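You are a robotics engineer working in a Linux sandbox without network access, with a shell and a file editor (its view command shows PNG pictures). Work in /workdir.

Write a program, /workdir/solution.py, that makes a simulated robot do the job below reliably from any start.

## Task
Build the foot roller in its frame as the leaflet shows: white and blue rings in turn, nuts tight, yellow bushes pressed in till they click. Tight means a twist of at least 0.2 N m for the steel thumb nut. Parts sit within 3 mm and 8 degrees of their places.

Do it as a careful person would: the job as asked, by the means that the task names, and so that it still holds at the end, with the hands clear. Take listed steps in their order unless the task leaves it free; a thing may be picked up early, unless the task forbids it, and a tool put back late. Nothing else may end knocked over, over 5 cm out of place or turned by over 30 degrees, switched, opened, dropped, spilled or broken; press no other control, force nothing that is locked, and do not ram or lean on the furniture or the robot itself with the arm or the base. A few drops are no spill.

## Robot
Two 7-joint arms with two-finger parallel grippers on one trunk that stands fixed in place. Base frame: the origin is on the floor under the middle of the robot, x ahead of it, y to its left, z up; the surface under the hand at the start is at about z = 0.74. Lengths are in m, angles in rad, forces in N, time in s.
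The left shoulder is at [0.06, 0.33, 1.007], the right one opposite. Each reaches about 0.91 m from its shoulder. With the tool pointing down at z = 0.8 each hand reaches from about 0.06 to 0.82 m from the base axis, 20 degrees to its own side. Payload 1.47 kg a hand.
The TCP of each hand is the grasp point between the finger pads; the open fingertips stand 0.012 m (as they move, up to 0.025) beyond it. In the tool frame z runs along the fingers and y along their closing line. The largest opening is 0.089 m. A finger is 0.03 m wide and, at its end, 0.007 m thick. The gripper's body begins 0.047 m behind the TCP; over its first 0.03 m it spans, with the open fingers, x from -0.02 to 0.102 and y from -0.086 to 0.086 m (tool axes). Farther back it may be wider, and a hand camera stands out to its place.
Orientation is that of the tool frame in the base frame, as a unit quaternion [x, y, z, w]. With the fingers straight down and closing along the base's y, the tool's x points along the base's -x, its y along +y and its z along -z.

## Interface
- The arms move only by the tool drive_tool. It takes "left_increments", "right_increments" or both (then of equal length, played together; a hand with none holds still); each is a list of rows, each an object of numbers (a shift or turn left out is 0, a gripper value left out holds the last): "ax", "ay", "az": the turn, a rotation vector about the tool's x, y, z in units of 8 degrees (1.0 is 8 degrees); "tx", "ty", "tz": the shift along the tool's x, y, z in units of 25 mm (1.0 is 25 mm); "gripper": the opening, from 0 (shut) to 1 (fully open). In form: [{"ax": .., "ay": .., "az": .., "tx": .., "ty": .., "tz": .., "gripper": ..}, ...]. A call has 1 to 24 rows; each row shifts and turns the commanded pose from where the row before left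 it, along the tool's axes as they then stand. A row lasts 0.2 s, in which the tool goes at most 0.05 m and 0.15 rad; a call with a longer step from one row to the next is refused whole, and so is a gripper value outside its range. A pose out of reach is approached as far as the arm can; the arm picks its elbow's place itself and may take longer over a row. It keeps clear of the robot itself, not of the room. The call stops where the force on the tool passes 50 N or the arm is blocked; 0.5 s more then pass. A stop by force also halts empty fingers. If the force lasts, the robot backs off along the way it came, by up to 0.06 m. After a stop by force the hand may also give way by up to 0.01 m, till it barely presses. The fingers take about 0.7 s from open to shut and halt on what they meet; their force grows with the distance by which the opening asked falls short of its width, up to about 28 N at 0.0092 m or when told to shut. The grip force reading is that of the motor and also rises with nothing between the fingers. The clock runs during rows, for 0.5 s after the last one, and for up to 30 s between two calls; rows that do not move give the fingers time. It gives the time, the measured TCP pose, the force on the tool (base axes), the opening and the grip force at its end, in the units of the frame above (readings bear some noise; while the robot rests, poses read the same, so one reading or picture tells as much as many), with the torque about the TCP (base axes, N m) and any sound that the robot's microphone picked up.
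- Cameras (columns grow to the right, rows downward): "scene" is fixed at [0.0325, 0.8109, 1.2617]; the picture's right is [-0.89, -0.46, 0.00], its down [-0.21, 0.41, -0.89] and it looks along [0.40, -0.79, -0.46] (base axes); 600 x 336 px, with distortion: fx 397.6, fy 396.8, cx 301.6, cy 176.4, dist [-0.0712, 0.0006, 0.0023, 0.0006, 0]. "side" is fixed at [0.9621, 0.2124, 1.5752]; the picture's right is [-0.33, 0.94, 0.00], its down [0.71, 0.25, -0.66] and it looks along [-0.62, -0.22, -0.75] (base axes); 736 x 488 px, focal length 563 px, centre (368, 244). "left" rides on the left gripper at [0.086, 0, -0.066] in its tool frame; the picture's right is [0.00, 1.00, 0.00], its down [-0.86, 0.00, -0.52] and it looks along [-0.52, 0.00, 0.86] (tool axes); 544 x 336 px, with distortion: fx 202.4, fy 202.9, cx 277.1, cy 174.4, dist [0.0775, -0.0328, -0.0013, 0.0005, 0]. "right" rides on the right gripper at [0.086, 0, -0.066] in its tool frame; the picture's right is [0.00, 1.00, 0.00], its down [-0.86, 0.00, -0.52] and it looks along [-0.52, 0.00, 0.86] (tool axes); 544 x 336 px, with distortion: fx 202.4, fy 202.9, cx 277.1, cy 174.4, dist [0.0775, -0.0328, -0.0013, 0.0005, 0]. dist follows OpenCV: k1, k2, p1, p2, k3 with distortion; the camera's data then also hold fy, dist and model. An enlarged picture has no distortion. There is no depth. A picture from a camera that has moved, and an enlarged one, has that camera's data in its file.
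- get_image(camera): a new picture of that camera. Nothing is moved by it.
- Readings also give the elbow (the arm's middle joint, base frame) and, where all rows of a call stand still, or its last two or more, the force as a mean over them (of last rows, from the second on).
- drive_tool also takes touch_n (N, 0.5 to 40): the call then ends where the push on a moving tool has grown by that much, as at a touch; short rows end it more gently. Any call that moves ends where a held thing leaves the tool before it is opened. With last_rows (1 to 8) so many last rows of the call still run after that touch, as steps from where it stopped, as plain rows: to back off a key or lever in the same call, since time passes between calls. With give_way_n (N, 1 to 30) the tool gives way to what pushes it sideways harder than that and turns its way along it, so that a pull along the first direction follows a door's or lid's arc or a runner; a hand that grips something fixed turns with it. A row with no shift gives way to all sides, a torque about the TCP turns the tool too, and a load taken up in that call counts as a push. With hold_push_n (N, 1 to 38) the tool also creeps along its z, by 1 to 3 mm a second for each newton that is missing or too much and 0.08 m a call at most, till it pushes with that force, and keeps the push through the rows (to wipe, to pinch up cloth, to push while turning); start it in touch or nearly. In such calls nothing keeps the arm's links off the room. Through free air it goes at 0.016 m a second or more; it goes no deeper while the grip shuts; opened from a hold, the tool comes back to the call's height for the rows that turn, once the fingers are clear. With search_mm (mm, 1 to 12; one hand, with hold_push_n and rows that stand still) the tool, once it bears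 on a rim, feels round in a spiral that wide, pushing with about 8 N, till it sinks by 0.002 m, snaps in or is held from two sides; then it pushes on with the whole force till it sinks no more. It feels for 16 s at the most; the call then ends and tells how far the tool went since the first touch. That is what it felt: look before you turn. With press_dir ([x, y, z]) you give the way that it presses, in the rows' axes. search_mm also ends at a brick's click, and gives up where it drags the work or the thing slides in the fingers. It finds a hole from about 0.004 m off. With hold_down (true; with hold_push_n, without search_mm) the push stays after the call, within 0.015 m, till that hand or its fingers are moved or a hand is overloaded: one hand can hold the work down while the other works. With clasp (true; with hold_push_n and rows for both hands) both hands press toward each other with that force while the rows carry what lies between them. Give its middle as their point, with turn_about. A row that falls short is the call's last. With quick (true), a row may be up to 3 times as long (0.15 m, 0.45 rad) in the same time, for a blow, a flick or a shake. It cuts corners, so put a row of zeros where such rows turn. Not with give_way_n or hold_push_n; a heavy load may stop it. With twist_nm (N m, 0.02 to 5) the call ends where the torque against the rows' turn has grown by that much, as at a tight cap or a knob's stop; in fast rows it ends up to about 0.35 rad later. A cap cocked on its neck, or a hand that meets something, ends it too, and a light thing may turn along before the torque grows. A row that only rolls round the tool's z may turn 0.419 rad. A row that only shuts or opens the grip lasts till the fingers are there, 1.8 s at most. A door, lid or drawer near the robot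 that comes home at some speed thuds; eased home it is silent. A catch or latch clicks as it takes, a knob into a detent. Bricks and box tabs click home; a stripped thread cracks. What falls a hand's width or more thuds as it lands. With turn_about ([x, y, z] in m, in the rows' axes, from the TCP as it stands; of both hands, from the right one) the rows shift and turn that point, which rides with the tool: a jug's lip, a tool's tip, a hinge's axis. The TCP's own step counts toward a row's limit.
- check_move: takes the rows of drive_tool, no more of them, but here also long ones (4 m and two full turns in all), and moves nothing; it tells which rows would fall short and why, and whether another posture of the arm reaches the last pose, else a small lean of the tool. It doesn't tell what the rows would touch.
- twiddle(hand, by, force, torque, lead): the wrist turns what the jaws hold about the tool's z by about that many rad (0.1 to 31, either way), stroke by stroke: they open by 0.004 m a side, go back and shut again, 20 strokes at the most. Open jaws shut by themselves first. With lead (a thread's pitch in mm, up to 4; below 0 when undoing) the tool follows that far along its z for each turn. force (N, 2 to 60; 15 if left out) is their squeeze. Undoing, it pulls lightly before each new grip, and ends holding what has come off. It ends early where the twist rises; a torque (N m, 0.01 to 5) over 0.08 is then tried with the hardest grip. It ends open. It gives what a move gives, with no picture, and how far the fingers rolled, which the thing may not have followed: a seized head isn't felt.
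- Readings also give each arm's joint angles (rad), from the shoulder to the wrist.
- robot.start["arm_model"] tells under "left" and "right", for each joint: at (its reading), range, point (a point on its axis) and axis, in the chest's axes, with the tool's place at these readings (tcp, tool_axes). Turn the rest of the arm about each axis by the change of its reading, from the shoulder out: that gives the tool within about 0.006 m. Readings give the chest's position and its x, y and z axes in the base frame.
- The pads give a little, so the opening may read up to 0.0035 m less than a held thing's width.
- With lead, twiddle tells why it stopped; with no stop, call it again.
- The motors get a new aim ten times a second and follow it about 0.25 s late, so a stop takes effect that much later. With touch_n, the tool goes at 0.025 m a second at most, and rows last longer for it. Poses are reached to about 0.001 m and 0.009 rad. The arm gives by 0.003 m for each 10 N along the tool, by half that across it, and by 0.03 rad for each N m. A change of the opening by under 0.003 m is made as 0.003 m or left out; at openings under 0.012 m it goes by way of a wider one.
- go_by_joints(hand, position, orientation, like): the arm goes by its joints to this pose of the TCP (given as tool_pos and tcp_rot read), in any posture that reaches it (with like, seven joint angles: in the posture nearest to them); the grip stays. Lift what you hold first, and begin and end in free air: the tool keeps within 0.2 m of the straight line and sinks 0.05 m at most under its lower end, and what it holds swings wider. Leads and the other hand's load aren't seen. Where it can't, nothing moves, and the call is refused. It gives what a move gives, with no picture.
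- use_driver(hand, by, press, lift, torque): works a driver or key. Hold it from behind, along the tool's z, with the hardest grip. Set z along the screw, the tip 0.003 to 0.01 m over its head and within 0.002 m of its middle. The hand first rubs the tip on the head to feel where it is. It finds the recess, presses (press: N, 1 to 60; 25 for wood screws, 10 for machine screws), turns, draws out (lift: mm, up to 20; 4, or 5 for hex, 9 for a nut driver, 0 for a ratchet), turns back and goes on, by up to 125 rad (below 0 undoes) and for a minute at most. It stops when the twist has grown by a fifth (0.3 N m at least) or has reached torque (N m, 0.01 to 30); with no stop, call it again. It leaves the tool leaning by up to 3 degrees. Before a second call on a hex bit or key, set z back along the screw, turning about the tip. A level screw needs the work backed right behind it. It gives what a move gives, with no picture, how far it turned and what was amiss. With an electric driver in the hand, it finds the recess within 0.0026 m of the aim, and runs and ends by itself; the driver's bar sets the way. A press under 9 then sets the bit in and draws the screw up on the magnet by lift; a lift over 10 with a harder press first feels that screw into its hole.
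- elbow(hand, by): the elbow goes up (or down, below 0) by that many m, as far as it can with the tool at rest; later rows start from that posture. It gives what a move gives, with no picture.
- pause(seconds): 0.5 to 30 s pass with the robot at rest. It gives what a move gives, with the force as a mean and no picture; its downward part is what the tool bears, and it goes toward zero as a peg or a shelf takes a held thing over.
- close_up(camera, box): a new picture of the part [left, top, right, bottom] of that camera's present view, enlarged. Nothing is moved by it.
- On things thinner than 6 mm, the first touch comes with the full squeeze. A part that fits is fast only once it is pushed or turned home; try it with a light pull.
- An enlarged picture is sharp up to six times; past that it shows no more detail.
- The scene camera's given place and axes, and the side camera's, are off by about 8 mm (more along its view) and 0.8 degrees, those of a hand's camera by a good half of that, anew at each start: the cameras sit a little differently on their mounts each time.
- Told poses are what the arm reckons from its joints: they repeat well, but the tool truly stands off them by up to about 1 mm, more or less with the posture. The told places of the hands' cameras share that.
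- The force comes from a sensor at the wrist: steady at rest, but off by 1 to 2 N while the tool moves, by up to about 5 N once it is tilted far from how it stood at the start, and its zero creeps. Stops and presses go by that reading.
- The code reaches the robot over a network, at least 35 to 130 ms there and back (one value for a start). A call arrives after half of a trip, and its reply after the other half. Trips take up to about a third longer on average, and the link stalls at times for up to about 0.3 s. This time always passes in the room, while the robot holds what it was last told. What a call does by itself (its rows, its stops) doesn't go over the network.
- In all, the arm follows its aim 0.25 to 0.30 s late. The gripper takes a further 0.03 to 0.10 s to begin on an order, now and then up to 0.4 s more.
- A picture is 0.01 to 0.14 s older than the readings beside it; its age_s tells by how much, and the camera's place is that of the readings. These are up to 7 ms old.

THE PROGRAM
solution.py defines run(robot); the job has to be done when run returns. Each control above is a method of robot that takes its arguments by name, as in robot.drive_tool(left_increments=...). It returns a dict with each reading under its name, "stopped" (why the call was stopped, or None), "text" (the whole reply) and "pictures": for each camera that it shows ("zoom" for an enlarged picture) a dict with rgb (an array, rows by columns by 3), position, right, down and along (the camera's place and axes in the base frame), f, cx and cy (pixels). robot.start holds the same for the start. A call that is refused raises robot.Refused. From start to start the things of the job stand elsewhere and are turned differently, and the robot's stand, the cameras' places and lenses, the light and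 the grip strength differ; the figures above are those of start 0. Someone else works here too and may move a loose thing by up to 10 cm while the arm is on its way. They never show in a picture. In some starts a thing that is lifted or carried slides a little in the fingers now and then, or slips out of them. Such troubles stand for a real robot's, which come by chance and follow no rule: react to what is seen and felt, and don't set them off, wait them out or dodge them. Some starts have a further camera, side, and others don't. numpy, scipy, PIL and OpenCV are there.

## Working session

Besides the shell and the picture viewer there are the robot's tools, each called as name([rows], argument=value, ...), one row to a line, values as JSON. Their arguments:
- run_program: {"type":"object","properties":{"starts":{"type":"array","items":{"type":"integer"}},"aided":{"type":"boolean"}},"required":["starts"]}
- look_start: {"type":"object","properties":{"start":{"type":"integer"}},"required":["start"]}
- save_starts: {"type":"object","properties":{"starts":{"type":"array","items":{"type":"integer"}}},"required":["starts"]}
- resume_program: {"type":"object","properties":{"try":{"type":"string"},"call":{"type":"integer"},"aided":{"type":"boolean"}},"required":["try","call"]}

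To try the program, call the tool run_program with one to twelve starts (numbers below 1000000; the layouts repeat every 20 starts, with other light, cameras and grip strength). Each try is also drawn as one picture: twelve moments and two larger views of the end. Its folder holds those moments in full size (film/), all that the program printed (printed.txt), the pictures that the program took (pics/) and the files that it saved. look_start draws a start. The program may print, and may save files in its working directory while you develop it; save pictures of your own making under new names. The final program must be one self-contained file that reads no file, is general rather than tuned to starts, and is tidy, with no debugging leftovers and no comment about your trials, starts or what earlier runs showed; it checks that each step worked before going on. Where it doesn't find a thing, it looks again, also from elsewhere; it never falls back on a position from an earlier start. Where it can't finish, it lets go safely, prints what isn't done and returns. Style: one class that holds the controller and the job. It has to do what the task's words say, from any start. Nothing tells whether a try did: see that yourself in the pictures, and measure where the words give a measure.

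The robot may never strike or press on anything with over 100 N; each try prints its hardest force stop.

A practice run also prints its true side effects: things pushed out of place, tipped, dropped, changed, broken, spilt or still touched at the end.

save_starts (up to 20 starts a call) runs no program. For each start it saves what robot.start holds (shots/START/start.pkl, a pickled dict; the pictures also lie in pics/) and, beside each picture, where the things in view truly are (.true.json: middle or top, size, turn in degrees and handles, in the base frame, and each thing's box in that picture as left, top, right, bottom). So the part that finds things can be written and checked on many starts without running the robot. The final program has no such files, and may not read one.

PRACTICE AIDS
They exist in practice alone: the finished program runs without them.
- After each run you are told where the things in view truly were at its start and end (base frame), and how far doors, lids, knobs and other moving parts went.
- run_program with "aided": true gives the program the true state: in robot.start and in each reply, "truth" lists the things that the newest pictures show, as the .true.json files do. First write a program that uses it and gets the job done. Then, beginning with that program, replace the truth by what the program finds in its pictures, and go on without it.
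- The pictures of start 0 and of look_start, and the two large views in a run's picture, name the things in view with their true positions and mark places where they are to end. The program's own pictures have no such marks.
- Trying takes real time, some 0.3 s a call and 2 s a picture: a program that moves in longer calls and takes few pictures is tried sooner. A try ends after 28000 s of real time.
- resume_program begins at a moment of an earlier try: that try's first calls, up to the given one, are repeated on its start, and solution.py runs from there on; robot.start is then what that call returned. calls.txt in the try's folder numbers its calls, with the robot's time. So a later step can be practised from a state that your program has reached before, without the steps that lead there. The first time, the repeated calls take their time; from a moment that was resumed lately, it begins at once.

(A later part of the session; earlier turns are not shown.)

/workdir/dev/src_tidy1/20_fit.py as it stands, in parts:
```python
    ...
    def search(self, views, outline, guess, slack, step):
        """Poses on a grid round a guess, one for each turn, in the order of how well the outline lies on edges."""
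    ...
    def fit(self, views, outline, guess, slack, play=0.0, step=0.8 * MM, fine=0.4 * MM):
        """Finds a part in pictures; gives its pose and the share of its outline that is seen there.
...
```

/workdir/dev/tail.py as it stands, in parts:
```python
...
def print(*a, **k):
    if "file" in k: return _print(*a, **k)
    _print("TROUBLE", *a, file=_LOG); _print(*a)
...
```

```bash
cd /workdir; python3 - <<'E'
import glob,re,collections
import numpy as np
for r in sorted(glob.glob('runs/03[5-9]*')+glob.glob('runs/04*')):
    try: L=open(r+'/log.txt').read().splitlines()
    except: continue
    d=collections.defaultdict(list)
    hand=None
    for i,l in enumerate(L):
        m=re.search(r'fit(\d+) on_spindle (\w+) ([\d.]+) d\[(.*?)\]',l)
        if m and m.group(2) in('white','blue') and float(m.group(3))>.45:
            h=re.search(r'left|right',L[i-1])
            d[h.group(0) if h else '?'].append([float(x) for x in m.group(4).split(',')][2])
    print(r, {k:(len(v),round(np.mean(v),1),min(v),max(v)) for k,v in d.items()})
E
sed -n 215,224p runs/042_start129/log.txt | cut -c1-220
```

```text
runs/035_start104 {}
runs/036_start10 {'?': (10, np.float64(-0.4), -0.9, 0.5)}
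runs/036_start11 {'?': (10, np.float64(0.3), -0.4, 1.1)}
runs/036_start8 {'?': (10, np.float64(-0.1), -0.6, 0.2)}
runs/036_start9 {'?': (10, np.float64(-0.1), -0.6, 0.3)}
runs/037_start104 {}
runs/038_start5 {'?': (1, np.float64(0.0), -0.0, -0.0)}
runs/039_start112 {'?': (10, np.float64(-0.2), -0.8, 0.3)}
runs/039_start113 {'?': (10, np.float64(-0.3), -0.8, 0.4)}
runs/039_start114 {'?': (10, np.float64(0.0), -0.2, 0.3)}
runs/039_start115 {'?': (10, np.float64(-0.1), -0.3, 0.1)}
runs/039_start116 {'?': (10, np.float64(-0.1), -0.4, 0.2)}
runs/039_start117 {'?': (10, np.float64(-0.3), -0.6, 0.2)}
runs/039_start118 {'?': (10, np.float64(-0.0), -0.3, 0.3)}
runs/039_start119 {'?': (10, np.float64(-0.1), -0.5, 0.3)}
runs/039_start120 {'?': (10, np.float64(-0.0), -0.4, 0.6)}
runs/039_start121 {'?': (10, np.float64(0.0), -0.2, 0.3)}
runs/039_start122 {'?': (10, np.float64(0.1), -0.2, 0.4)}
runs/039_start123 {'?': (10, np.float64(-0.0), -0.3, 0.1)}
runs/040_start123 {'?': (2, np.float64(-0.2), -0.3, 0.0)}
runs/042_start129 {'?': (24, np.float64(-2.7), -3.7, 0.3)}
  #196 drive l t368 r15  p[456.6, -71.8, 927.1] F[0.0, 0.5, -0.9] M[-0.08, 0.02, -0.01] g48.6 q[0.1, 0.5, 0.8, 1.7, -0.3, 1.1, -0.0] 
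 fit51 check_held white 0.85 d[0.1, -0.6, -0.9, 1.3, -0.5, 0.1] at[457.0, -71.4, 917.2]
  #198 drive l t369 r3  p[455.6, -72.4, 927.5] F[0.0, 0.5, -0.5] M[-0.08, 0.01, -0.02] g48.6 q[0.2, 0.4, 0.8, 1.7, -0.4, 1.1, -0.0] 
  #199 drive l t374 r21 {'touch_n': 6} p[455.9, -72.7, 851.3] F[-0.1, 0.5, -0.7] M[-0.03, -0.04, -0.01] g48.6 q[0.2, 0.5, 0.7, 1.8, -0.4, 0.9, 0.0] 
  #200 drive l t375 r1  p[455.9, -72.8, 851.3] F[-0.2, 0.2, -0.4] M[-0.04, -0.02, -0.01] g60.5 q[0.2, 0.5, 0.7, 1.8, -0.4, 0.9, 0.0] 
  #201 drive l t377 r7  p[456.1, -73.7, 940.1] F[-0.5, 0.5, -0.5] M[-0.09, -0.08, -0.02] g60.5 q[0.2, 0.4, 0.8, 1.7, -0.3, 1.1, -0.0] 
 fit52 on_spindle white 0.63 d[0.2, -1.1, -3.0, 0.0, -0.2, -0.2] at[456.9, -71.5, 824.7]
TROUBLE Trying again: the white ring is not on its seat.
  #203 drive l t378 r2  p[456.1, -73.7, 940.0] F[-0.4, 0.4, -0.5] M[-0.08, -0.07, -0.02] g60.5 q[0.2, 0.4, 0.8, 1.7, -0.3, 1.1, -0.0] 
  #204 drive l t380 r1  p[456.1, -73.7, 939.9] F[-0.4, 0.6, -0.5] M[-0.1, -0.06, -0.01] g89.0 q[0.2, 0.4, 0.8, 1.7, -0.3, 1.1, -0.0] 
```

```bash
cd /workdir; cat dev/tail.py; grep -n "    def fit" -B62 -A50 solution.py | sed -n 1,135p
```

```text
# ---- development logging (not part of the final program)
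import pickle as _pk, traceback as _tb, os as _os
_LOG = open("log.txt", "w", buffering=1); _N = [0]
def _L(*a): print(*a, file=_LOG)
def _six(m): return np.round(np.r_[m[:3, 3] * 1000, turn_of(m) / DEG], 1).tolist()
def _extra(st):
    return " | ".join(x for x in st["text"].split("\n") if x.strip() and not x.startswith(("left_", "right_", "chest", "time", "left joints", "right joints")))
class _Spy:
    def __init__(s, r): s._r = r; s.start = r.start; s.Refused = r.Refused; s.n = 0; s.job = None; s.truth = None
    def __getattr__(s, name):
        def call(**k):
            st = getattr(s._r, name)(**k); s.n += 1
            if name == "get_image" and st.get("truth"): s.truth = st["truth"]
            if name not in ("get_image", "close_up", "check_move"):
                h = s.job.hand; ex = _extra(st)
                opts = {a: b for a, b in k.items() if "incr" not in a}
                rows = k.get(h + "_increments", [])
                _L(f"  #{s.n} {name[:5]} {h[0]} t{st['time']:.0f} r{len(rows)} {opts or ''} p{np.round(np.array(st[h + '_tool_pos']) * 1000, 1).tolist()} F{np.round(st[h + '_ft_force'], 1).tolist()} M{np.round(st[h + '_moment'], 2).tolist()} g{st[h + '_finger_gap'] * 1000:.1f} q{np.round(st[h + '_joint angles'], 1).tolist()} {ex}")
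            return st
        return call
def _wrap(name, after=None):
    f = getattr(FootRoller, name)
    def g(self, *a, **k):
        if after is None: _L(name.upper(), [getattr(x, "name", x) for x in a if not isinstance(x, np.ndarray)], "call", self.robot.n)
        try: r = f(self, *a, **k)
        except RuntimeError as e:
            raise
        if after: after(self, r, *a, **k)
        return r
    setattr(FootRoller, name, g)
def _pack(view):
    v = dict(vars(view)); v["rgb"] = cv2.imencode(".jpg", view.rgb, [cv2.IMWRITE_JPEG_QUALITY, 97])[1]; return v
def _fit(self, r, views, outline, guess, *a, **k):
    _N[0] += 1
    v = _pack(views[0]); oname = outline.__name__ if outline.__name__ != "outline" else [n for n, x in _KINDS.items() if x.solid is outline][0] + "_outline"
    import sys; who = [sys._getframe(i).f_code.co_name for i in (2, 3, 4)]; who = [w for w in who if w not in ("sight", "g", "<genexpr>", "<listcomp>")][0]
    _pk.dump(dict(view=v, views=[_pack(x) for x in views[1:]], truth=getattr(self.robot, "truth", None), outline=oname, guess=guess, args=a, kw=k, pose=r.pose, share=r.share, who=who), open(f"fit{_N[0]:03d}.pkl", "wb"))
    _L(f" fit{_N[0]} {who} {oname[:-8].replace(" ", "_")} {r.share:.2f} d{_six(np.linalg.inv(guess) @ r.pose)} at{np.round(r.pose[:3, 3] * 1000, 1).tolist()}" + (f" tilt{tilt_of(r.pose) / DEG:.0f} {[round(float(m.share), 2) for m in r.sets]} {_near(self, r.pose)}" if len(views) > 1 else ""))
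def _near(job, p):
    t = [x for x in getattr(job.robot, "truth", None) or [] if np.linalg.norm(np.array(x["centre"]) - p[:3, 3]) < 0.03]
    return [(x["name"][:6], x["centre"], x["tilt"]) for x in t]
def _susp(self, r, kind, views, known, near):
    _N[0] += 1
    _pk.dump(dict(views=[_pack(v) for v in views], kind=kind.name, known=[(t.kind.name, t.pose) for t in known], near=near, hand=self.hand, state=_dump(self), truth=getattr(self.robot, "truth", None)), open(f"sus{_N[0]:03d}.pkl", "wb"))
    _L(f" suspects{_N[0]}", [np.round(x * 1000).astype(int).tolist() for x in r[:6]], "near", np.round(near[:2, 3] * 1000).tolist())
_wrap("suspects", _susp)
_wrap("examine", lambda self, r, kind, spot: _L(" examined", kind.name, np.round(spot * 1000).tolist(), r is not None and (round(tilt_of(r.pose) / DEG), _six(r.pose)[:3], round(self.clearance(kind, r.pose) * 1000, 1), _near(self, r.pose))))
_wrap("plan_righting", lambda self, r, *a: _L(" righting", self.hand, r and (round(r.cost, 2), _six(r.target)[:3], f"yaw{yaw_of(r.target) / DEG:.0f} lean{np.arcsin(r.target[2, 0]):.2f} put{np.arcsin(r.grip[2, 0]):.2f}")))
_wrap("fit", _fit)
_wrap("open_place", lambda self, r, *a: _L(" open_place", self.hand, _six(r), "tool", _six(r @ np.linalg.inv(self.held.pose))))
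_pu = FootRoller.pick_up
def _pu2(self, kind, plan):
    _L(" pick_up", plan.hand, round(plan.cost, 1), _six(plan.target)[:3], f"yaw{yaw_of(plan.target) / DEG:.0f} lean{plan.lean} flips {getattr(plan, 'flips', None)}"); return _pu(self, kind, plan)
FootRoller.pick_up = _pu2
_wrap("plan_grip", lambda self, r, *a: _L(r and f" plan {r.hand} yaw{yaw_of(r.place) / DEG:.0f} lean{r.lean} room{r.room * 1000:.0f} direct {r.direct}"))
_wrap("calibrate", lambda self, r, *a: _L(" cal", self.hand, _six(self.mount_error[self.hand]), _six(self.frame)))
_wrap("look_round", lambda self, r: _L(" things", " ".join(f"{t.kind.name[:2]}{t.score * 100:.0f}({t.pose[0, 3] * 1000:.0f},{t.pose[1, 3] * 1000:.0f})" for t in self.things)))
for _n in [n for n in vars(FootRoller) if n in ("put_down", "search_bench", "rescue", "stand_up", "rescue_plate", "settle_plate")]:
    _wrap(_n, (lambda *a, **k: None) if _n in ("set_shaft", "thread_ring", "lay_plate", "screw_nut", "press_bush", "fetch", "line_up") else None)
import zlib as _z, base64 as _b64, io as _io
_KINDS = {k.name: k for k in (SHAFT, WHITE, BLUE, PLATE, NUT, BUSH)}
class _P(_pk.Pickler):
    def persistent_id(s, o):
        if isinstance(o, SimpleNamespace) and getattr(o, "name", None) in _KINDS and _KINDS[o.name] is o: return o.name
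class _U(_pk.Unpickler):
    def persistent_load(s, n): return _KINDS[n]
def _dump(job):
    d = {k: v for k, v in vars(job).items() if k not in ("robot", "state")}
    d["lens"] = {h: dict(p, rgb=np.zeros_like(p["rgb"])) for h, p in job.lens.items()}
    b = _io.BytesIO(); _P(b).dump(d); return _z.compress(b.getvalue())
def _save(job): open(f"state{job.robot.n:03d}.z", "wb").write(_dump(job))
_add = FootRoller.persist
def _add2(self, step, *a):
    if step.__name__ == "prepare" and len(self.frames) == 2: return
    if a:
        part = a[0]
        if any(p.kind is part.kind and np.allclose(p.pose, part.pose) for p in self.fitted): return
        _save(self); _L("ADD", len(self.fitted), part.kind.name, round(part.pose[1, 3] * 1000), "call", self.robot.n)
    return _add(self, step, *a)
FootRoller.persist = _add2
_rec = FootRoller.back_off
def _rec2(self, *a):
    _save(self); return _rec(self, *a)
FootRoller.back_off = _rec2
_print = print
def print(*a, **k):
    if "file" in k: return _print(*a, **k)
    _print("TROUBLE", *a, file=_LOG); _print(*a)
_STATE, _FIRST, _PRE = None, 0, None
def run(robot):
    spy = _Spy(robot)
    if _STATE:
        job = FootRoller.__new__(FootRoller); job.astray = None; job.failed = []; vars(job).update(_U(_io.BytesIO(_z.decompress(_b64.b64decode(_STATE)))).load())
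        job.robot, job.state, spy.n = spy, robot.start, _FIRST
    else: job = FootRoller(spy)
    spy.job = job
    try:
        if _PRE: _PRE(job)
        job.build()
    except Exception: _print(_tb.format_exc()[-200:]); _L(_tb.format_exc())
    _print("fitted", len(job.fitted), "calls", spy.n)
601-    @staticmethod
602-    def slopes(view, blur):
603-        """The change of colour across the picture along its columns and rows, in units of its grain."""
604-        smooth = cv2.GaussianBlur(np.sqrt(view.rgb.astype(np.float32) + 10), (0, 0), blur)
605-        slopes = np.stack(np.gradient(smooth, axis=(1, 0)), -1)
606-        return slopes / (np.median(np.sqrt(np.sum(slopes ** 2, (2, 3)))) + 0.02 / blur)
607-
608-    def search(self, views, outline, guess, slack, step):
609-        """Poses on a grid round a guess, one for each turn, in the order of how well the outline lies on edges."""
610-        merits = []
611-        for view in views:
612-            slopes = self.slopes(view, max(0.8, 0.35 * step * self.scale(view, guess)))
613-            across = np.linalg.norm(slopes @ polygon(1, np.arange(8) * np.pi / 8).T.astype(np.float32), axis=2)
614-            across = np.maximum(across - np.roll(across, 4, 2), 0)
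615-            merits.append(np.pad(across / (across + 4), ((1, 1), (1, 1), (0, 0))))
616-        radius = np.linalg.norm(self.trace(views[0], outline, guess)[0], axis=1).mean()
617-        ticks = [np.linspace(-s, s, 2 * int(s / size + 0.5) + 1) * (s >= size / 2)
618-                 for s, size in zip(slack, [step] * 3 + [step / radius] * 3)]
619-        shifts, turns = (np.stack(np.meshgrid(*three), -1).reshape(-1, 3) for three in (ticks[:3], ticks[3:]))
620-        found = []
621-        for turn in turns[np.linalg.norm(turns, axis=1) < np.pi + 0.01]:
622-            place, scores = guess @ pose(turn=turn), np.zeros(len(shifts))
623-            for view, merit in zip(views, merits):
624-                points, _, normals = self.trace(view, outline, place)
625-                bins = np.round(np.arctan2(normals[:, 1], normals[:, 0]) * 8 / np.pi).astype(int) % 8
626-                for batch in np.array_split(np.arange(len(shifts)), len(shifts) // 200 + 1):
627-                    pixels = self.project(view, carry(place, points) + (shifts[batch] @ guess[:3, :3].T)[:, None])
628-                    cells = np.clip(np.round(pixels).astype(int) + 1, 0, np.array(merit.shape[1::-1]) - 1)
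629-                    scores[batch] += merit[cells[..., 1], cells[..., 0], bins].mean(1)
630-            found.append((-scores.max(), len(found), guess @ pose(shifts[scores.argmax()], turn)))
631-        return [place for *_, place in sorted(found)]
632-
633-    def match(self, view, slopes, outline, place, reach):
634-        """The picture's edges within reach of an outline, and the share of the outline that lies on one."""
635-        points, pixels, normals = self.trace(view, outline, place)
636-        scale, size = self.scale(view, place), np.array(slopes.shape[1::-1])
637-        inside = np.all((pixels > 2) & (pixels < size - 3), 1)
638-        if inside.sum() < 0.3 * len(points):
639-            return SimpleNamespace(view=view, points=points[:0], normals=normals[:0], levels=np.zeros(0), share=0.0)
640-        points, pixels, normals = points[inside], pixels[inside], normals[inside]
641-        offsets = np.linspace(-1, 1, 25) * max(reach * scale, 2.0)
642-        spots = (pixels[:, None] + offsets[:, None] * normals[:, None]).astype(np.float32)
643-        samples = np.stack([cv2.remap(np.ascontiguousarray(slopes[..., axis]), spots, None, cv2.INTER_CUBIC)
644-                            for axis in (0, 1)], -1)
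645-        across, along = (np.linalg.norm(np.einsum("nkca,na->nkc", samples, way), axis=2)
646-                         for way in (normals, normals @ [[0, 1], [-1, 0]]))
647-        before, here, after = across[:, :-2], across[:, 1:-1], across[:, 2:]
648-        peaks = (here >= before) & (here > after) & (here > 2.0) & (here > 1.3 * along[:, 1:-1])
649-        merit = peaks * np.sqrt(here) * np.exp(-(offsets[1:-1] / offsets[-1]) ** 2)
650-        found = np.flatnonzero(merit.max(1) > 0)
651-        at = (found, merit.argmax(1)[found])
652-        vertex = (after[at] - before[at]) / (2 * (2 * here[at] - before[at] - after[at]))
653-        offset = offsets[at[1] + 1] + vertex * (offsets[1] - offsets[0])
654-        return SimpleNamespace(view=view, points=points[found], normals=normals[found],
655-                               levels=np.sum(pixels[found] * normals[found], 1) + offset,
656-                               share=np.sum(np.abs(offset) < max(0.625 * reach * scale, 0.7)) / len(points))
657-
658-    def misfit(self, matches, place, camera=None):
659-        """How far the matched edges lie from the outline, in millimetres."""
660-        pixels = self.project(matches.view, carry(place, matches.points), camera)
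661-        return (np.sum(pixels * matches.normals, 1) - matches.levels) / (self.scale(matches.view, place) * MM)
662-
663:    def fit(self, views, outline, guess, slack, play=0.0, step=0.8 * MM, fine=0.4 * MM):
664-        """Finds a part in pictures; gives its pose and the share of its outline that is seen there.
665-
666-        The part is sought within slack of the guess, in shifts along and turns about its own axes.
667-        The fine fit may also use the further play.
668-        """
669-        place = self.search(views, outline, guess, slack, step)[0]
670-        spread = np.maximum(slack, play) + np.zeros(6)
671-        free, slopes = spread > 0, [self.slopes(view, 1.0) for view in views]
672-        start = np.linalg.inv(guess) @ place
673-        values = np.concatenate([start[:3, 3], turn_of(start)])[free] / spread[free]
674-
675-        def placed(values):
676-            change = np.zeros(6)
677-            change[free] = values * spread[free]
678-            return guess @ pose(change[:3], change[3:])
679-
680-        def matched(reach):
681-            return [self.match(view, slope, outline, placed(values), reach) for view, slope in zip(views, slopes)]
682-
683-        def misfits(values):
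684-            pull_to_guess = values ** 3 / 10 + values / 5
685-            return np.concatenate([self.misfit(matches, placed(values)) for matches in sets] + [pull_to_guess])
686-
687-        for reach in (1.5 * step, 2 * fine, 1.25 * fine, fine):
688-            sets = matched(reach)
689-            values = solve(misfits, values, 0.2 * reach / MM, 4)
690-        sets = matched(fine)
691-        return SimpleNamespace(pose=placed(values), share=np.median([matches.share for matches in sets]), sets=sets)
692-
693-    def sight(self, outline, guess, slack, play=0.0, step=0.8 * MM):
694-        """Takes a close picture of where a part should be and fits its outline there."""
695-        return self.fit([self.zoom(outline, guess, max(slack[:3]) + 5 * MM)], outline, guess, slack, play, step)
696-
697-    # ------------------------------------------------------------------ finding things on the bench
698-
699-    def chart(self, view, level=TABLE_Z + 12 * MM):
700-        """Maps of the bench that tell where a picture shows each colour."""
701-        spots = MAP + level * UP
702-        pixels = self.project(view, spots).astype(np.float32)
703-        sight = unit(spots - view.camera[:3, 3])
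704-        seen = ((sight @ view.camera[:3, 2] > 0.55) & (sight[..., 2] < -0.5)
705-                & np.all((pixels > 1) & (pixels < np.array(view.rgb.shape[1::-1]) - 2), -1))
706-        cover = np.zeros(view.rgb.shape[:2], np.uint8)
707-        for part in [part for part in self.fitted if self.frame[2, 3] + part.pose[2, 3] > level]:
708-            corners = self.project(view, carry(self.frame @ part.pose, corners_of(part.kind))).clip(-9999, 9999)
709-            cv2.fillConvexPoly(cover, cv2.convexHull(corners.astype(np.int32)), 1)
710-        seen &= cv2.remap(cover, pixels, None, cv2.INTER_NEAREST) == 0
711-        smooth = cv2.GaussianBlur(view.rgb.astype(np.float32), (0, 0), 0.6) + 4
712-        colour = cv2.remap(smooth, pixels, None, cv2.INTER_LINEAR)
713-        red, green, blue = colour.transpose(2, 0, 1)
```

```bash
cd /workdir; grep -h " cal " runs/039_*/log.txt runs/036_*/log.txt runs/042*/log.txt | cut -c1-120; cat dev/x3.py | head -40; grep -n "^def solve" -A22 solution.py
```

```text
 cal right [3.8, 1.9, 8.4, -0.3, 0.1, 0.1] [453.9, -99.8, 754.7, 0.0, 0.0, -0.1]
 cal left [-1.1, 3.1, 3.2, 0.2, 0.4, 0.2] [456.5, -100.2, 753.5, 0.0, 0.0, 0.1]
 cal right [-2.7, 2.9, 2.7, 0.3, 0.2, -0.1] [555.1, 0.5, 755.6, 0.0, 0.0, 0.0]
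 cal left [5.7, 2.1, 2.1, 0.2, 0.4, 0.2] [554.6, -0.0, 752.8, 0.0, 0.0, 0.0]
 cal right [-0.1, -2.0, 6.5, -0.2, -0.2, 0.8] [505.3, -99.9, 755.2, 0.0, 0.0, -0.0]
 cal left [5.3, -2.3, -6.5, 0.7, 0.0, 0.5] [504.0, -99.0, 752.3, 0.0, 0.0, 0.0]
 cal right [1.9, -0.2, 2.0, -0.1, 0.0, -0.5] [506.0, 100.1, 755.2, 0.0, 0.0, -0.0]
 cal left [-1.4, -0.5, -0.4, -0.1, -0.3, -0.2] [504.6, 101.3, 752.3, 0.0, 0.0, 0.1]
 cal right [-1.6, 3.1, -3.5, 0.3, 0.0, 0.5] [454.7, -50.1, 755.0, 0.0, 0.0, 0.1]
 cal left [-0.4, 6.5, -10.3, -0.3, 0.0, -0.2] [455.9, -50.2, 753.5, 0.0, 0.0, -0.1]
 cal right [-0.5, -1.1, 7.2, -0.2, 0.0, 0.4] [604.3, -48.5, 756.7, 0.0, 0.0, 0.1]
 cal left [-0.2, -1.4, 4.6, -0.1, -0.2, 0.0] [604.8, -50.8, 753.3, 0.0, 0.0, 0.0]
 cal right [1.9, 3.3, 0.1, -0.1, -0.1, 0.1] [554.8, 51.5, 754.7, 0.0, 0.0, 0.1]
 cal left [1.7, -0.7, -8.2, -0.2, 0.0, -0.2] [555.8, 49.7, 752.7, 0.0, 0.0, -0.0]
 cal right [-3.3, -0.3, -15.6, -0.6, -0.1, -0.1] [504.7, -49.9, 754.8, 0.0, 0.0, 0.0]
 cal left [5.4, -4.3, 0.8, -0.4, -0.2, -0.4] [505.2, -49.4, 752.3, 0.0, 0.0, -0.0]
 cal right [-0.0, -0.8, -5.1, -0.4, -0.0, 0.0] [405.1, -49.7, 755.5, 0.0, 0.0, 0.0]
 cal left [1.8, -1.0, -3.1, -0.1, -0.3, -0.1] [405.3, -50.1, 753.0, 0.0, 0.0, -0.1]
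 cal right [-0.1, -3.2, 3.7, -0.2, 0.1, -0.3] [554.4, -49.2, 755.7, 0.0, 0.0, 0.2]
 cal left [0.8, 1.9, -5.4, 0.4, -0.4, 0.0] [555.8, -49.1, 752.1, 0.0, 0.0, 0.0]
 cal right [2.9, -0.6, -3.2, -0.2, -0.5, 0.2] [454.6, -0.5, 754.3, 0.0, 0.0, 0.1]
 cal left [-4.0, -2.2, 4.5, 0.2, 0.0, 0.2] [455.1, 0.2, 752.8, 0.0, 0.0, 0.0]
 cal right [1.2, -0.2, 4.5, 0.1, -0.2, 0.0] [505.2, 99.5, 755.3, 0.0, 0.0, -0.0]
 cal left [-5.3, 3.7, -1.2, 0.0, 0.0, 0.1] [505.6, 101.1, 752.4, 0.0, 0.0, 0.1]
 cal right [-0.9, -2.4, -3.3, -0.7, 0.3, -0.0] [505.8, 49.0, 754.5, 0.0, 0.0, -0.0]
 cal left [-2.2, -2.3, -0.3, 0.1, -0.4, 0.3] [505.3, 49.5, 752.7, 0.0, 0.0, 0.1]
 cal right [-5.8, 1.0, -7.5, -0.1, -0.6, 0.1] [405.4, -0.3, 755.4, 0.0, 0.0, -0.0]
 cal left [-2.8, 2.5, -5.8, 0.2, 0.5, 0.1] [404.2, 0.1, 752.6, 0.0, 0.0, 0.0]
 cal right [-0.7, -3.6, -7.8, 0.1, -0.3, 0.2] [555.0, 1.3, 754.3, 0.0, 0.0, 0.1]
 cal left [0.6, -0.8, -6.5, 0.5, -0.4, 0.4] [555.3, -1.0, 754.4, 0.0, 0.0, 0.2]
 cal right [0.0, -0.9, -5.0, 0.1, 0.5, -0.3] [454.1, -99.0, 755.0, 0.0, 0.0, 0.1]
 cal left [3.6, -5.5, 1.0, 0.5, 0.3, -0.4] [455.5, -100.6, 752.8, 0.0, 0.0, -0.1]
 cal right [2.8, 1.7, -6.3, 0.2, -0.6, -0.1] [454.4, -100.6, 755.1, 0.0, 0.0, -0.1]
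 cal left [5.2, 2.5, 4.0, 0.1, -0.0, 0.1] [455.8, -102.1, 755.8, 0.0, 0.0, -0.3]
_ODDS = {"shaft": 0, "white ring": 0.3, "blue ring": 0.4, "top plate": 0, "thumb nut": 0.65, "yellow bush": 0.65}
def _PRE(job):
    rng = np.random.default_rng(int(job.robot.start["pictures"]["left"]["rgb"].sum()) % 100000 + len(job.fitted))
    real, count = job.robot._r, {}
    class Dropper:
        start, Refused = real.start, real.Refused
        def __getattr__(s, n): return getattr(real, n)
        def drive_tool(s, **k):
            import sys
            names = [sys._getframe(i).f_code.co_name for i in range(1, 7)]
            rows = k.get(job.hand + "_increments")
            step = len(job.fitted)
            if job.held and "bring" in names and "travel" in names and len(rows) > 7 and count.get(step, 0) < 2 and rng.random() < _ODDS[job.held.kind.name]:
                count[step] = count.get(step, 0) + 1
                at = int(rng.uniform(0.3, 0.85) * len(rows))
                rows[at]["gripper"] = (job.held.kind.width + 0.014) / FULL_GAP
                k[job.hand + "_increments"] = rows[:at + 4]
                st = dict(real.drive_tool(**k)); st["stopped"] = "injected: the held thing left the tool"
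                return st
            return real.drive_tool(**k)
    job.robot._r = Dropper()
115:def solve(misfits, values, tolerance, rounds):
116-    """The values that make the misfits small; misfits over the tolerance count less and less."""
117-    for _ in range(rounds):
118-        errors = misfits(values)
119-        slopes = np.column_stack([misfits(values + 1e-5 * way) - errors for way in np.eye(len(values))]) / 1e-5
120-        weights = (1 + (errors / tolerance) ** 2) ** -0.25
121-        values = values - np.linalg.lstsq(slopes * weights[:, None], errors * weights, rcond=None)[0]
122-    return values
123-
124-
125-def unit(vectors):
126-    return vectors / np.maximum(np.linalg.norm(vectors, axis=-1, keepdims=True), 1e-12)
127-
128-
129-# ---------------------------------------------------------------------- the shapes of the parts
130-# An outline is a function of the eye's place. It gives points on the part's visible edges with the
131-# edges' directions, six numbers a row, in the part's own frame, whose origin is the middle of its top.
132-
133-def polygon(radii, angles, centre=(0, 0)):
134-    """Flat points at these radii and angles from a centre."""
135-    return np.stack([radii * np.cos(angles), radii * np.sin(angles)], -1) + centre
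136-
137-
```

```bash
cd /workdir; for r in 036_start9 039_start112 039_start114; do echo $r; grep -n -m1 "cal left" -B19 runs/$r/log.txt | cut -c1-170 | sed -e 's/F\[.*g89.0//' ; done; cat src/10_ctrl.py
```

```text
036_start9
27- things to65(352,234) ye89(346,-240) wh94(310,108) wh94(430,76) wh98(556,-162) bl97(288,-356) bl98(388,-368) bl97(506,-514) bl98(508,-306) bl98(620,-414) ye96(256,-300
28-  #28 drive r t61 r11  p[330.1, -519.8, 1031.0] F[0.1, 0.2, -0.1] M[-0.03, 0.01, 0.0] g88.7 q[-0.1, -0.6, -0.4, 2.3, -0.2, 1.3, -1.1] 
29-  #29 drive l t66 r21  p[432.6, -100.4, 943.8] F[-0.4, -0.7, -0.7] M[0.11, -0.09, 0.02] g88.7 q[-1.1, -0.5, 1.9, 2.0, 0.2, 0.7, 0.8] 
30-  #30 drive l t67 r4  p[434.9, -98.7, 940.1] F[-0.5, -0.2, -0.5] M[0.05, -0.08, -0.01] g88.7 q[-1.1, -0.5, 1.9, 2.0, 0.2, 0.7, 0.8] 
31- fit9 calibrate frame 1.00 d[-6.0, 3.5, 0.3, 0.3, 0.4, -0.7] at[448.1, -95.5, 755.3]
32-  #32 drive l t73 r8  p[478.2, -165.5, 950.4] F[-0.1, 0.3, -0.1] M[-0.05, -0.01, 0.0] g88.7 q[-1.8, -0.8, 2.3, 1.1, 0.6, 1.4, 0.6] 
33- fit10 calibrate frame 1.00 d[2.0, -0.1, 2.4, -0.0, 0.5, -0.0] at[450.1, -95.6, 757.7]
34-  #34 drive l t75 r9  p[398.2, -95.1, 1030.6] F[-0.3, 0.3, 0.0] M[-0.04, -0.04, -0.01] g88.7 q[-1.4, -0.3, 2.2, 1.6, 0.3, 1.4, 0.7] 
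35- fit11 calibrate frame 1.00 d[0.7, -0.7, 2.0, 0.1, 0.4, -0.1] at[448.7, -96.3, 757.3]
36-  #36 drive l t78 r9  p[378.2, 4.8, 949.9] F[-0.1, 0.3, -0.3] M[-0.05, -0.02, -0.01] g88.7 q[-1.2, 0.1, 2.0, 2.1, -0.1, 1.0, 0.9] 
37- fit12 calibrate frame 0.99 d[0.2, -0.9, 1.5, 0.2, 0.5, -0.1] at[448.3, -96.4, 756.8]
38-  #38 drive l t82 r13  p[447.8, -95.3, 929.9] F[0.0, 0.0, 0.1] M[-0.01, 0.0, -0.01] g88.7 q[-1.5, -0.6, 2.1, 1.6, 0.5, 1.2, 1.5] 
39- fit13 calibrate frame 0.99 d[0.3, -6.9, 2.6, -0.0, 0.3, -0.2] at[448.3, -102.5, 757.9]
40-  #40 drive l t87 r20  p[428.2, -95.3, 949.8] F[-0.1, 0.3, -0.3] M[-0.03, -0.01, -0.01] g88.7 q[-1.9, -0.7, 2.5, 1.2, 0.3, 1.6, -0.3] 
41- fit14 calibrate frame 0.98 d[8.8, 0.8, 3.6, 0.1, 0.4, -0.1] at[456.9, -94.8, 758.9]
42-  #42 drive l t91 r14  p[448.1, -95.8, 930.0] F[-0.4, 0.3, -0.1] M[-0.04, -0.07, -0.01] g88.7 q[-1.9, -0.4, 2.6, 1.6, 0.2, 1.1, -1.4] 
43- fit15 calibrate frame 0.98 d[14.3, -2.3, 2.7, -0.1, -0.3, -0.2] at[462.3, -98.0, 758.0]
44-  #44 drive l t95 r15  p[448.3, -95.7, 930.1] F[0.2, 0.1, -0.1] M[-0.01, 0.04, -0.01] g88.7 q[-1.9, -0.4, 2.7, 1.6, 0.2, 1.1, -2.7] 
45- fit16 calibrate frame 1.00 d[11.9, -11.2, 2.3, 0.2, -0.1, 0.1] at[459.8, -106.8, 757.6]
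46: cal left [3.6, -5.5, 1.0, 0.5, 0.3, -0.4] [455.5, -100.6, 752.8, 0.0, 0.0, -0.1]
039_start112
24-  #24 drive r t56 r9  p[398.1, -458.7, 1049.8] F[0.0, 0.3, 0.1] M[-0.05, 0.0, 0.0] g88.8 q[-0.4, -0.8, 0.0, 2.6, 0.0, 0.8, -0.0] 
25- things to94(392,172) wh97(536,194) wh98(588,86) bl97(596,-74) th83(442,298) wh93(404,44) bl98(312,-530) bl98(404,-344) bl93(558,-214) bl96(566,-280) ye95(302,-428) ye
26-  #26 drive r t60 r11  p[330.6, -520.2, 1029.2] F[0.0, 0.1, -0.1] M[-0.02, 0.0, 0.0] g88.8 q[-0.2, -0.5, -0.3, 2.3, -0.2, 1.3, -1.2] 
27-  #27 drive l t65 r21  p[434.1, -100.1, 942.9] F[-0.4, -0.2, 0.8] M[0.02, 0.0, 0.02] g88.8 q[0.1, 0.4, 1.0, 1.9, -0.8, 1.0, 1.5] 
28- fit9 calibrate frame 1.00 d[5.3, 0.3, 1.2, 0.3, 0.1, 0.3] at[459.2, -99.6, 756.0]
29-  #29 drive l t71 r8  p[489.3, -169.4, 950.1] F[-0.2, 0.6, -0.1] M[-0.09, -0.02, 0.0] g88.8 q[0.4, 0.9, 0.9, 1.0, -0.6, 1.5, 1.1] 
30- fit10 calibrate frame 1.00 d[0.8, 0.3, -0.8, 0.3, 0.1, -0.1] at[459.9, -99.3, 755.2]
31-  #31 drive l t74 r9  p[409.8, -99.4, 1030.3] F[0.2, 0.0, -0.2] M[0.0, 0.03, 0.01] g88.8 q[0.0, 0.5, 1.1, 1.5, -0.4, 1.4, 1.2] 
32- fit11 calibrate frame 1.00 d[0.7, 0.6, -1.3, 0.2, 0.1, -0.1] at[459.9, -99.0, 754.7]
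33-  #33 drive l t77 r9  p[388.7, 0.3, 950.0] F[0.3, 0.1, 0.3] M[-0.03, 0.06, 0.01] g88.8 q[-0.7, 0.2, 1.6, 2.1, -0.2, 1.1, 0.9] 
34- fit12 calibrate frame 0.99 d[0.9, -0.1, -2.6, 0.2, 0.1, -0.1] at[460.1, -99.7, 753.3]
35-  #35 drive l t81 r13  p[458.9, -99.5, 929.8] F[0.2, 0.4, 0.0] M[-0.06, 0.03, 0.01] g88.8 q[0.2, 0.6, 0.9, 1.6, -0.4, 1.2, 2.1] 
36- fit13 calibrate frame 0.99 d[-1.1, 2.5, -1.1, 0.1, 0.4, -0.1] at[458.1, -97.1, 754.9]
37-  #37 drive l t86 r20  p[438.9, -99.2, 950.2] F[0.4, 0.5, 0.2] M[-0.08, 0.07, 0.03] g88.8 q[0.3, 0.9, 1.1, 1.1, -0.7, 1.8, 0.2] 
38- fit14 calibrate frame 0.99 d[-0.3, -3.6, -2.5, 0.1, -0.3, -0.2] at[458.9, -103.1, 753.5]
39-  #39 drive l t90 r14  p[459.5, -99.6, 930.2] F[0.0, 0.3, 0.2] M[-0.06, 0.01, 0.01] g88.8 q[-0.1, 0.9, 1.4, 1.5, -0.9, 1.4, -0.7] 
40- fit15 calibrate frame 1.00 d[-3.8, -4.2, -1.0, -0.4, -0.4, -0.1] at[455.4, -103.8, 755.0]
41-  #41 drive l t95 r15  p[459.4, -99.7, 930.5] F[0.3, 0.5, -0.3] M[-0.07, 0.06, 0.01] g88.8 q[-0.1, 1.1, 1.5, 1.5, -1.1, 1.5, -2.0] 
42- fit16 calibrate frame 1.00 d[-6.4, 0.0, -1.3, -0.6, 0.2, -0.1] at[452.7, -99.6, 754.7]
43: cal left [-1.1, 3.1, 3.2, 0.2, 0.4, 0.2] [456.5, -100.2, 753.5, 0.0, 0.0, 0.1]
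039_start114
24-  #24 drive r t54 r10  p[448.3, -460.8, 1050.1]  q[-0.5, -0.6, 0.2, 2.5, 0.2, 0.8, -0.1] 
25- things to93(344,188) wh97(524,240) wh97(598,60) th85(310,-212) wh94(422,54) bl95(342,-288) bl98(362,-554) bl98(498,-344) bl94(558,-236) bl98(574,-374) ye92(398,-420) 
26-  #26 drive r t58 r11  p[329.9, -520.0, 1029.8]  q[-0.4, -0.5, -0.2, 2.3, -0.1, 1.3, -1.3] 
27-  #27 drive l t63 r22  p[485.8, -99.4, 939.6]  q[0.4, 0.3, 0.5, 1.8, -0.6, 0.9, 1.3] 
28- fit9 calibrate frame 1.00 d[-7.8, 6.6, -8.3, 0.2, 0.8, 0.5] at[497.5, -93.3, 746.9]
29-  #29 drive l t69 r8  p[528.1, -162.9, 950.1]  q[0.6, 0.9, 0.5, 0.8, -0.4, 1.5, 1.0] 
30- fit10 calibrate frame 1.00 d[-2.3, -0.1, 2.8, 0.4, 0.7, -0.1] at[495.2, -93.4, 749.7]
31-  #31 drive l t72 r9  p[447.8, -93.1, 1029.9]  q[0.3, 0.4, 0.6, 1.4, -0.2, 1.4, 1.0] 
32- fit11 calibrate frame 1.00 d[-2.8, 0.9, 1.8, 0.4, 0.7, -0.1] at[494.7, -92.4, 748.7]
33-  #33 drive l t75 r9  p[427.8, 6.7, 950.3]  q[0.1, 0.1, 0.6, 2.0, -0.1, 1.1, 0.8] 
34- fit12 calibrate frame 0.99 d[-1.2, 0.7, 0.6, 0.2, 0.7, -0.1] at[496.3, -92.6, 747.5]
35-  #35 drive l t79 r13  p[497.6, -93.3, 930.3]  q[0.4, 0.5, 0.4, 1.5, -0.2, 1.2, 1.9] 
36- fit13 calibrate frame 0.99 d[-3.1, -9.1, 2.0, -0.3, 0.6, -0.1] at[494.5, -102.4, 748.9]
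37-  #37 drive l t84 r20  p[477.5, -93.1, 950.0]  q[0.5, 0.9, 0.7, 0.9, -0.5, 1.8, -0.0] 
38- fit14 calibrate frame 0.99 d[7.2, 5.3, 4.2, 0.9, 0.2, -0.1] at[504.6, -87.9, 751.1]
39-  #39 drive l t88 r14  p[497.0, -93.3, 930.4]  q[0.1, 0.7, 1.0, 1.4, -0.6, 1.3, -1.0] 
40- fit15 calibrate frame 0.99 d[15.6, -1.6, 2.7, 0.6, -0.4, -0.1] at[513.1, -94.7, 749.6]
41-  #41 drive l t92 r15  p[497.0, -93.2, 930.5]  q[-0.0, 0.9, 1.2, 1.4, -0.8, 1.4, -2.2] 
42- fit16 calibrate frame 1.00 d[13.3, -13.1, 2.3, -0.2, -0.5, -0.1] at[510.9, -106.3, 749.2]
43: cal left [5.3, -2.3, -6.5, 0.7, 0.0, 0.5] [504.0, -99.0, 752.3, 0.0, 0.0, 0.0]
class FootRoller:
    """The controller of both arms and the job they do. One hand works at a time."""

    def __init__(self, robot):
        self.robot = robot
        self.state = robot.start
        self.hand = "left"
        self.aim = self.tool()
        self.lens = {hand: robot.start["pictures"][hand] for hand in SIDE}
        self.mount = {hand: np.linalg.inv(self.tool(hand)) @ self.told_camera(self.lens[hand]) for hand in SIDE}
        self.mount_error = {hand: np.eye(4) for hand in SIDE}
        self.frames = {}      # the frame's pose as each arm measures it
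        self.stand, self.stand_score = None, LEAST_STAND_SCORE
        self.things = []      # loose parts where they were last seen
        self.fitted = []      # parts that are in, with their poses in the frame
        self.held = None      # the part in the hand, with its pose in the tool's frame
        self.astray = None    # where a part left the hand, till it is seen again, and the other things at that time
        self.failed = []      # grips that were tried in vain
        self.clicks = 0
        self.mat = np.zeros((len(MAP_X), len(MAP_Y)), bool)

    @property
    def frame(self):
        return self.frames[self.hand]

    @property
    def bench_z(self):
        return self.frame[2, 3] - FRAME_Z

    # ------------------------------------------------------------------ the arms

    def reading(self, name, hand=None):
        return np.asarray(self.state[f"{hand or self.hand}_{name}"])

    def tool(self, hand=None):
        """The measured pose of a hand's TCP."""
        return pose(self.reading("tool_pos", hand), Rotation.from_quat(self.reading("tcp_rot", hand)).as_rotvec())

    @staticmethod
    def shoulder(hand):
        return SHOULDER * (1, SIDE[hand], 1)

    def bearing(self, hand, point):
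        """The direction in which a point lies from a hand's shoulder."""
        away = point - self.shoulder(hand)
        return np.arctan2(away[1], away[0])

    def wrist_angle(self, hand, target):
        """Roughly where the last joint stands when the tool is at this pose."""
        return wrap(SIDE[hand] * (yaw_of(target) - self.bearing(hand, target[:3, 3])) - np.pi)

    def stretch(self, hand, target):
        """How far the wrist is from the shoulder at this pose."""
        toward = self.shoulder(hand) - carry(target, (0, 0, -WRIST_BACK))
        along = toward @ target[:3, 2]
        return np.hypot(along, np.linalg.norm(toward - along * target[:3, 2]) - WRIST_ASIDE)

    def reaches(self, hand, target):
        """Whether a hand can take this pose, and the same one at the height of travel."""
        bearing, slant = self.bearing(hand, target[:3, 3]), np.hypot(*target[:2, 2])
        stretches = [self.stretch(hand, place) for place in (target, self.raised(target))]
        return (FOLDED_LENGTH < min(stretches) and max(stretches) < ARM_LENGTH - 10 * MM
                and abs(self.wrist_angle(hand, target)) < WRIST_RANGE and SIDE[hand] * bearing > -72 * DEG
                and (slant < 0.6 or np.sign(target[2, 0]) * target[:2, 2] @ polygon(1, bearing) > 0.8 * slant))

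    def drawn_in(self, target):
        """The pose, moved toward the shoulder as far as the reach asks."""
        inward = -unit((target[:3, 3] - self.shoulder(self.hand)) * (1, 1, 0))
        return next(place for place in (shifted(target, inward * by) for by in np.arange(0, 1, 0.005))
                    if self.stretch(self.hand, place) < ARM_LENGTH - 12 * MM)

    def path(self, targets, speed):
        """Poses, one for each row, along straight legs that start and end gently."""
        start, poses, side = self.aim, [], SIDE[self.hand]
        joint = self.reading("joint angles")[6]
        wrist = joint + wrap(self.wrist_angle(self.hand, start) - joint)
        for end in targets:
            sweep = self.bearing(self.hand, end[:3, 3]) - self.bearing(self.hand, start[:3, 3])
            swing = wrap(yaw_of(end) - yaw_of(start))
            if abs(swing) + abs(sweep) > 0.6:
                swing = side * (self.wrist_angle(self.hand, end) - wrist) + sweep
            wrist += side * (swing - sweep)
            rest = turn_of(np.linalg.inv(upright((0, 0, 0), swing) @ start) @ end)
            shift = end[:3, 3] - start[:3, 3]
            length = max(np.linalg.norm(shift) / (0.2 * speed), np.hypot(swing, np.linalg.norm(rest)) / 0.135)
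            count = int(np.ceil(length)) + (2 if length > 1 else 0) or 1
            steps = np.minimum(np.minimum(np.arange(1, count + 1), np.arange(count, 0, -1)), 3)
            for share in np.cumsum(steps) / steps.sum():
                step = upright((0, 0, 0), share * swing) @ start @ pose(turn=share * rest)
                step[:3, 3] = start[:3, 3] + share * shift
                poses.append(step)
            start = end
        return poses

    def play(self, poses, gap=None, **options):
        """Drives the hand through the poses; returns why it stopped early, or None."""
        for first in range(0, len(poses), 24):
            before, rows = self.aim, []
            for target in poses[first:first + 24]:
                step = np.linalg.inv(before) @ target
                values = np.concatenate([step[:3, 3] / ROW_SHIFT, turn_of(step) / ROW_TURN])
                rows.append(dict(zip(("tx", "ty", "tz", "ax", "ay", "az"), np.round(values, 5).tolist())))
                before = target
            if gap is not None:
                rows[0]["gripper"] = float(np.clip(gap / FULL_GAP, 0, 1))
            self.state = self.robot.drive_tool(**{f"{self.hand}_increments": rows}, **options)
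            self.clicks += bool(re.search(r"heard:.*(snap|click)", self.state["text"]))
            miss = np.linalg.inv(before) @ self.tool()
            trust = 1.0 if self.state["stopped"] or np.linalg.norm(miss[:3, 3]) > 2 * MM else 0.35
            self.aim = before @ pose(trust * miss[:3, 3], trust * turn_of(miss))
            if self.state["stopped"]:
                if self.held and "left the tool" in self.state["stopped"]:
                    self.lose_hold()
                return self.state["stopped"]
        return None

    def note_grip(self, kind, grip, source):
        """Notes that the hand holds a part, with the tool's pose in the part's frame and where it came from."""
        self.held, self.astray = SimpleNamespace(kind=kind, pose=np.linalg.inv(grip), source=source, chances=0), None

    def note_astray(self, near):
        """Notes that the part at hand lies somewhere near a pose, and which other things are accounted for."""
        others = [thing for thing in self.things if distance(thing.pose, near) > 15 * MM]
        self.held, self.astray = None, SimpleNamespace(pose=near, others=others)

    def lose_hold(self):
        """Notes that the held part is gone, and breaks off the step."""
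        held = self.held
        self.note_astray(self.tool())
        if held.kind is SHAFT:
            self.things.append(SimpleNamespace(kind=SHAFT, pose=held.source, score=MEASURED))
        raise RuntimeError(f"the {held.kind.name} has slipped out of the fingers")

    def move(self, *targets, gap=None, speed=0.2, rest=1):
        """Moves through free air and rests there for some rows."""
        for legs, tolerance in ((targets, 3 * MM), (targets[-1:], 8 * MM)):
            stopped = self.play(self.path(legs, speed) + [legs[-1]] * rest, gap)
            if stopped:
                raise RuntimeError(f"the {self.hand} arm {stopped}")
            if np.linalg.norm(self.tool()[:3, 3] - legs[-1][:3, 3]) < tolerance:
                return
        raise RuntimeError(f"the {self.hand} arm fell short of its aim")

    def feel(self, target, force, speed=0.02):
        """Moves slowly toward a pose; tells whether it met something on the way."""
        return self.play(self.path([target], speed), touch_n=force) is not None

    def grip(self, gap):
        self.play([self.aim], gap)

    def raised(self, target, height=TRAVEL_Z):
        """The pose, lifted to a height if it is lower."""
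        return shifted(target, max(height - target[2, 3], 0) * UP)

    def travel(self, target, gap=None, rest=1):
        """Goes to a pose over everything that stands on the bench, keeping in front of the leaflet."""
        legs = [self.raised(self.aim), self.raised(target), target]
        if self.frames and abs(target[1, 3] - self.aim[1, 3]) > 0.05:
            limit = max(frame[0, 3] for frame in self.frames.values()) + 0.12
            legs[1:1] = [shifted(leg, (limit - leg[0, 3], 0, 0)) for leg in legs[:2] if leg[0, 3] > limit]
        self.move(*[leg for leg, last in zip(legs, [self.aim] + legs) if not np.allclose(leg, last)] or [target],
                  gap=gap, rest=rest)

    def untwist(self):
        """Brings the arm back to its plain posture, high over the bench, if it has wound itself away from that."""
        joints, heading = self.reading("joint angles"), -SIDE[self.hand] * self.bearing(self.hand, self.aim[:3, 3])
        if abs(joints[0] - heading) + abs(joints[2]) > 1.8 or abs(joints[4]) > 1.5 or joints[5] < 0:
            high = self.drawn_in(self.raised(hand_pose(self.aim[:3, 3], yaw_of(self.aim)), HIGH_Z))
            wrist = np.clip(self.wrist_angle(self.hand, high), -WRIST_RANGE, WRIST_RANGE)
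            if self.play(self.path([self.raised(self.aim), high], 0.2)) is None and self.tool()[2, 3] > TRAVEL_Z:
                with suppress(self.robot.Refused):
                    self.state = self.robot.go_by_joints(
                        hand=self.hand, position=high[:3, 3].tolist(),
                        orientation=Rotation.from_matrix(high[:3, :3]).as_quat().tolist(),
                        like=np.array([heading, joints[1], 0, joints[3], 0, abs(joints[5]), wrist]).tolist())
            self.aim = self.tool()

    def park(self):
        """Takes the hand up and aside, clear of the work and the other hand."""
        side = SIDE[self.hand]
        self.travel(hand_pose((0.33, side * 0.52, HIGH_Z), side * 2.4), rest=0)
        self.untwist()

    def use(self, hand):
        """Makes this hand the working one, with the other out of its way."""
        if hand != self.hand:
            self.park()
            self.hand = hand
            self.aim = self.tool()

    def use_near(self, point):
        """Changes hands if a point lies well over on the other hand's side."""
        if SIDE[self.hand] * (point[1] - self.frame[1, 3] / 2) < -0.06:
            self.use(OTHER[self.hand])

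    # ------------------------------------------------------------------ the cameras

    @staticmethod
    def told_camera(picture):
        axes = np.array([picture["right"], picture["down"], picture["along"]]).T
        return pose(picture["position"], Rotation.from_matrix(axes).as_rotvec())

    def view(self, picture):
        """A picture of the hand's camera with its corrected place and the tool's pose at that time."""
        told = self.told_camera(picture)
        return SimpleNamespace(
            rgb=picture["rgb"], told=told, camera=told @ self.mount_error[self.hand],
            tool=self.tool(), dist=picture.get("dist"),
            focal=np.array([picture["f"], picture.get("fy", picture["f"])]),
            centre=np.array([picture["cx"], picture["cy"]]) - 0.5)

    @staticmethod
    def project(view, points, camera=None):
        """Pixel coordinates of points."""
        camera = view.camera if camera is None else camera
        local = (np.asarray(points) - camera[:3, 3]) @ camera[:3, :3]
        flat = local[..., :2] / np.maximum(local[..., 2:], 1e-3)
        if view.dist is not None:
            k1, k2, p1, p2, k3 = view.dist
            x, y = flat[..., 0], flat[..., 1]
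            r2 = np.minimum(x * x + y * y, 2.7)
            radial = 1 + r2 * (k1 + r2 * (k2 + r2 * k3))
            flat = np.stack([x * radial + 2 * p1 * x * y + p2 * (r2 + 2 * x * x),
                             y * radial + 2 * p2 * x * y + p1 * (r2 + 2 * y * y)], -1)
        return flat * view.focal + view.centre

    def wide(self):
        """The whole view of the working hand's camera."""
        return self.view(self.robot.get_image(camera=self.hand)["pictures"][self.hand])

    def zoom(self, outline, place, margin):
        """An enlarged picture of an outline with a margin round it."""
        lens = self.view(self.lens[self.hand])
        lens.camera = self.tool() @ self.mount[self.hand] @ self.mount_error[self.hand]
        pixels, size = self.trace(lens, outline, place)[1], np.array(lens.rgb.shape[1::-1])
        part = np.max((np.ptp(pixels, axis=0) + 2 * margin * self.scale(lens, place)) / size)
        if part > 0.8:
            return self.wide()
        half = size / 2 * max(part, 1 / 6)
        middle = np.clip((pixels.min(0) + pixels.max(0)) / 2, half, size - half)
        box = np.round(np.concatenate([middle - half, middle + half])).astype(int).tolist()
        return self.view(self.robot.close_up(camera=self.hand, box=box)["pictures"]["zoom"])
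```

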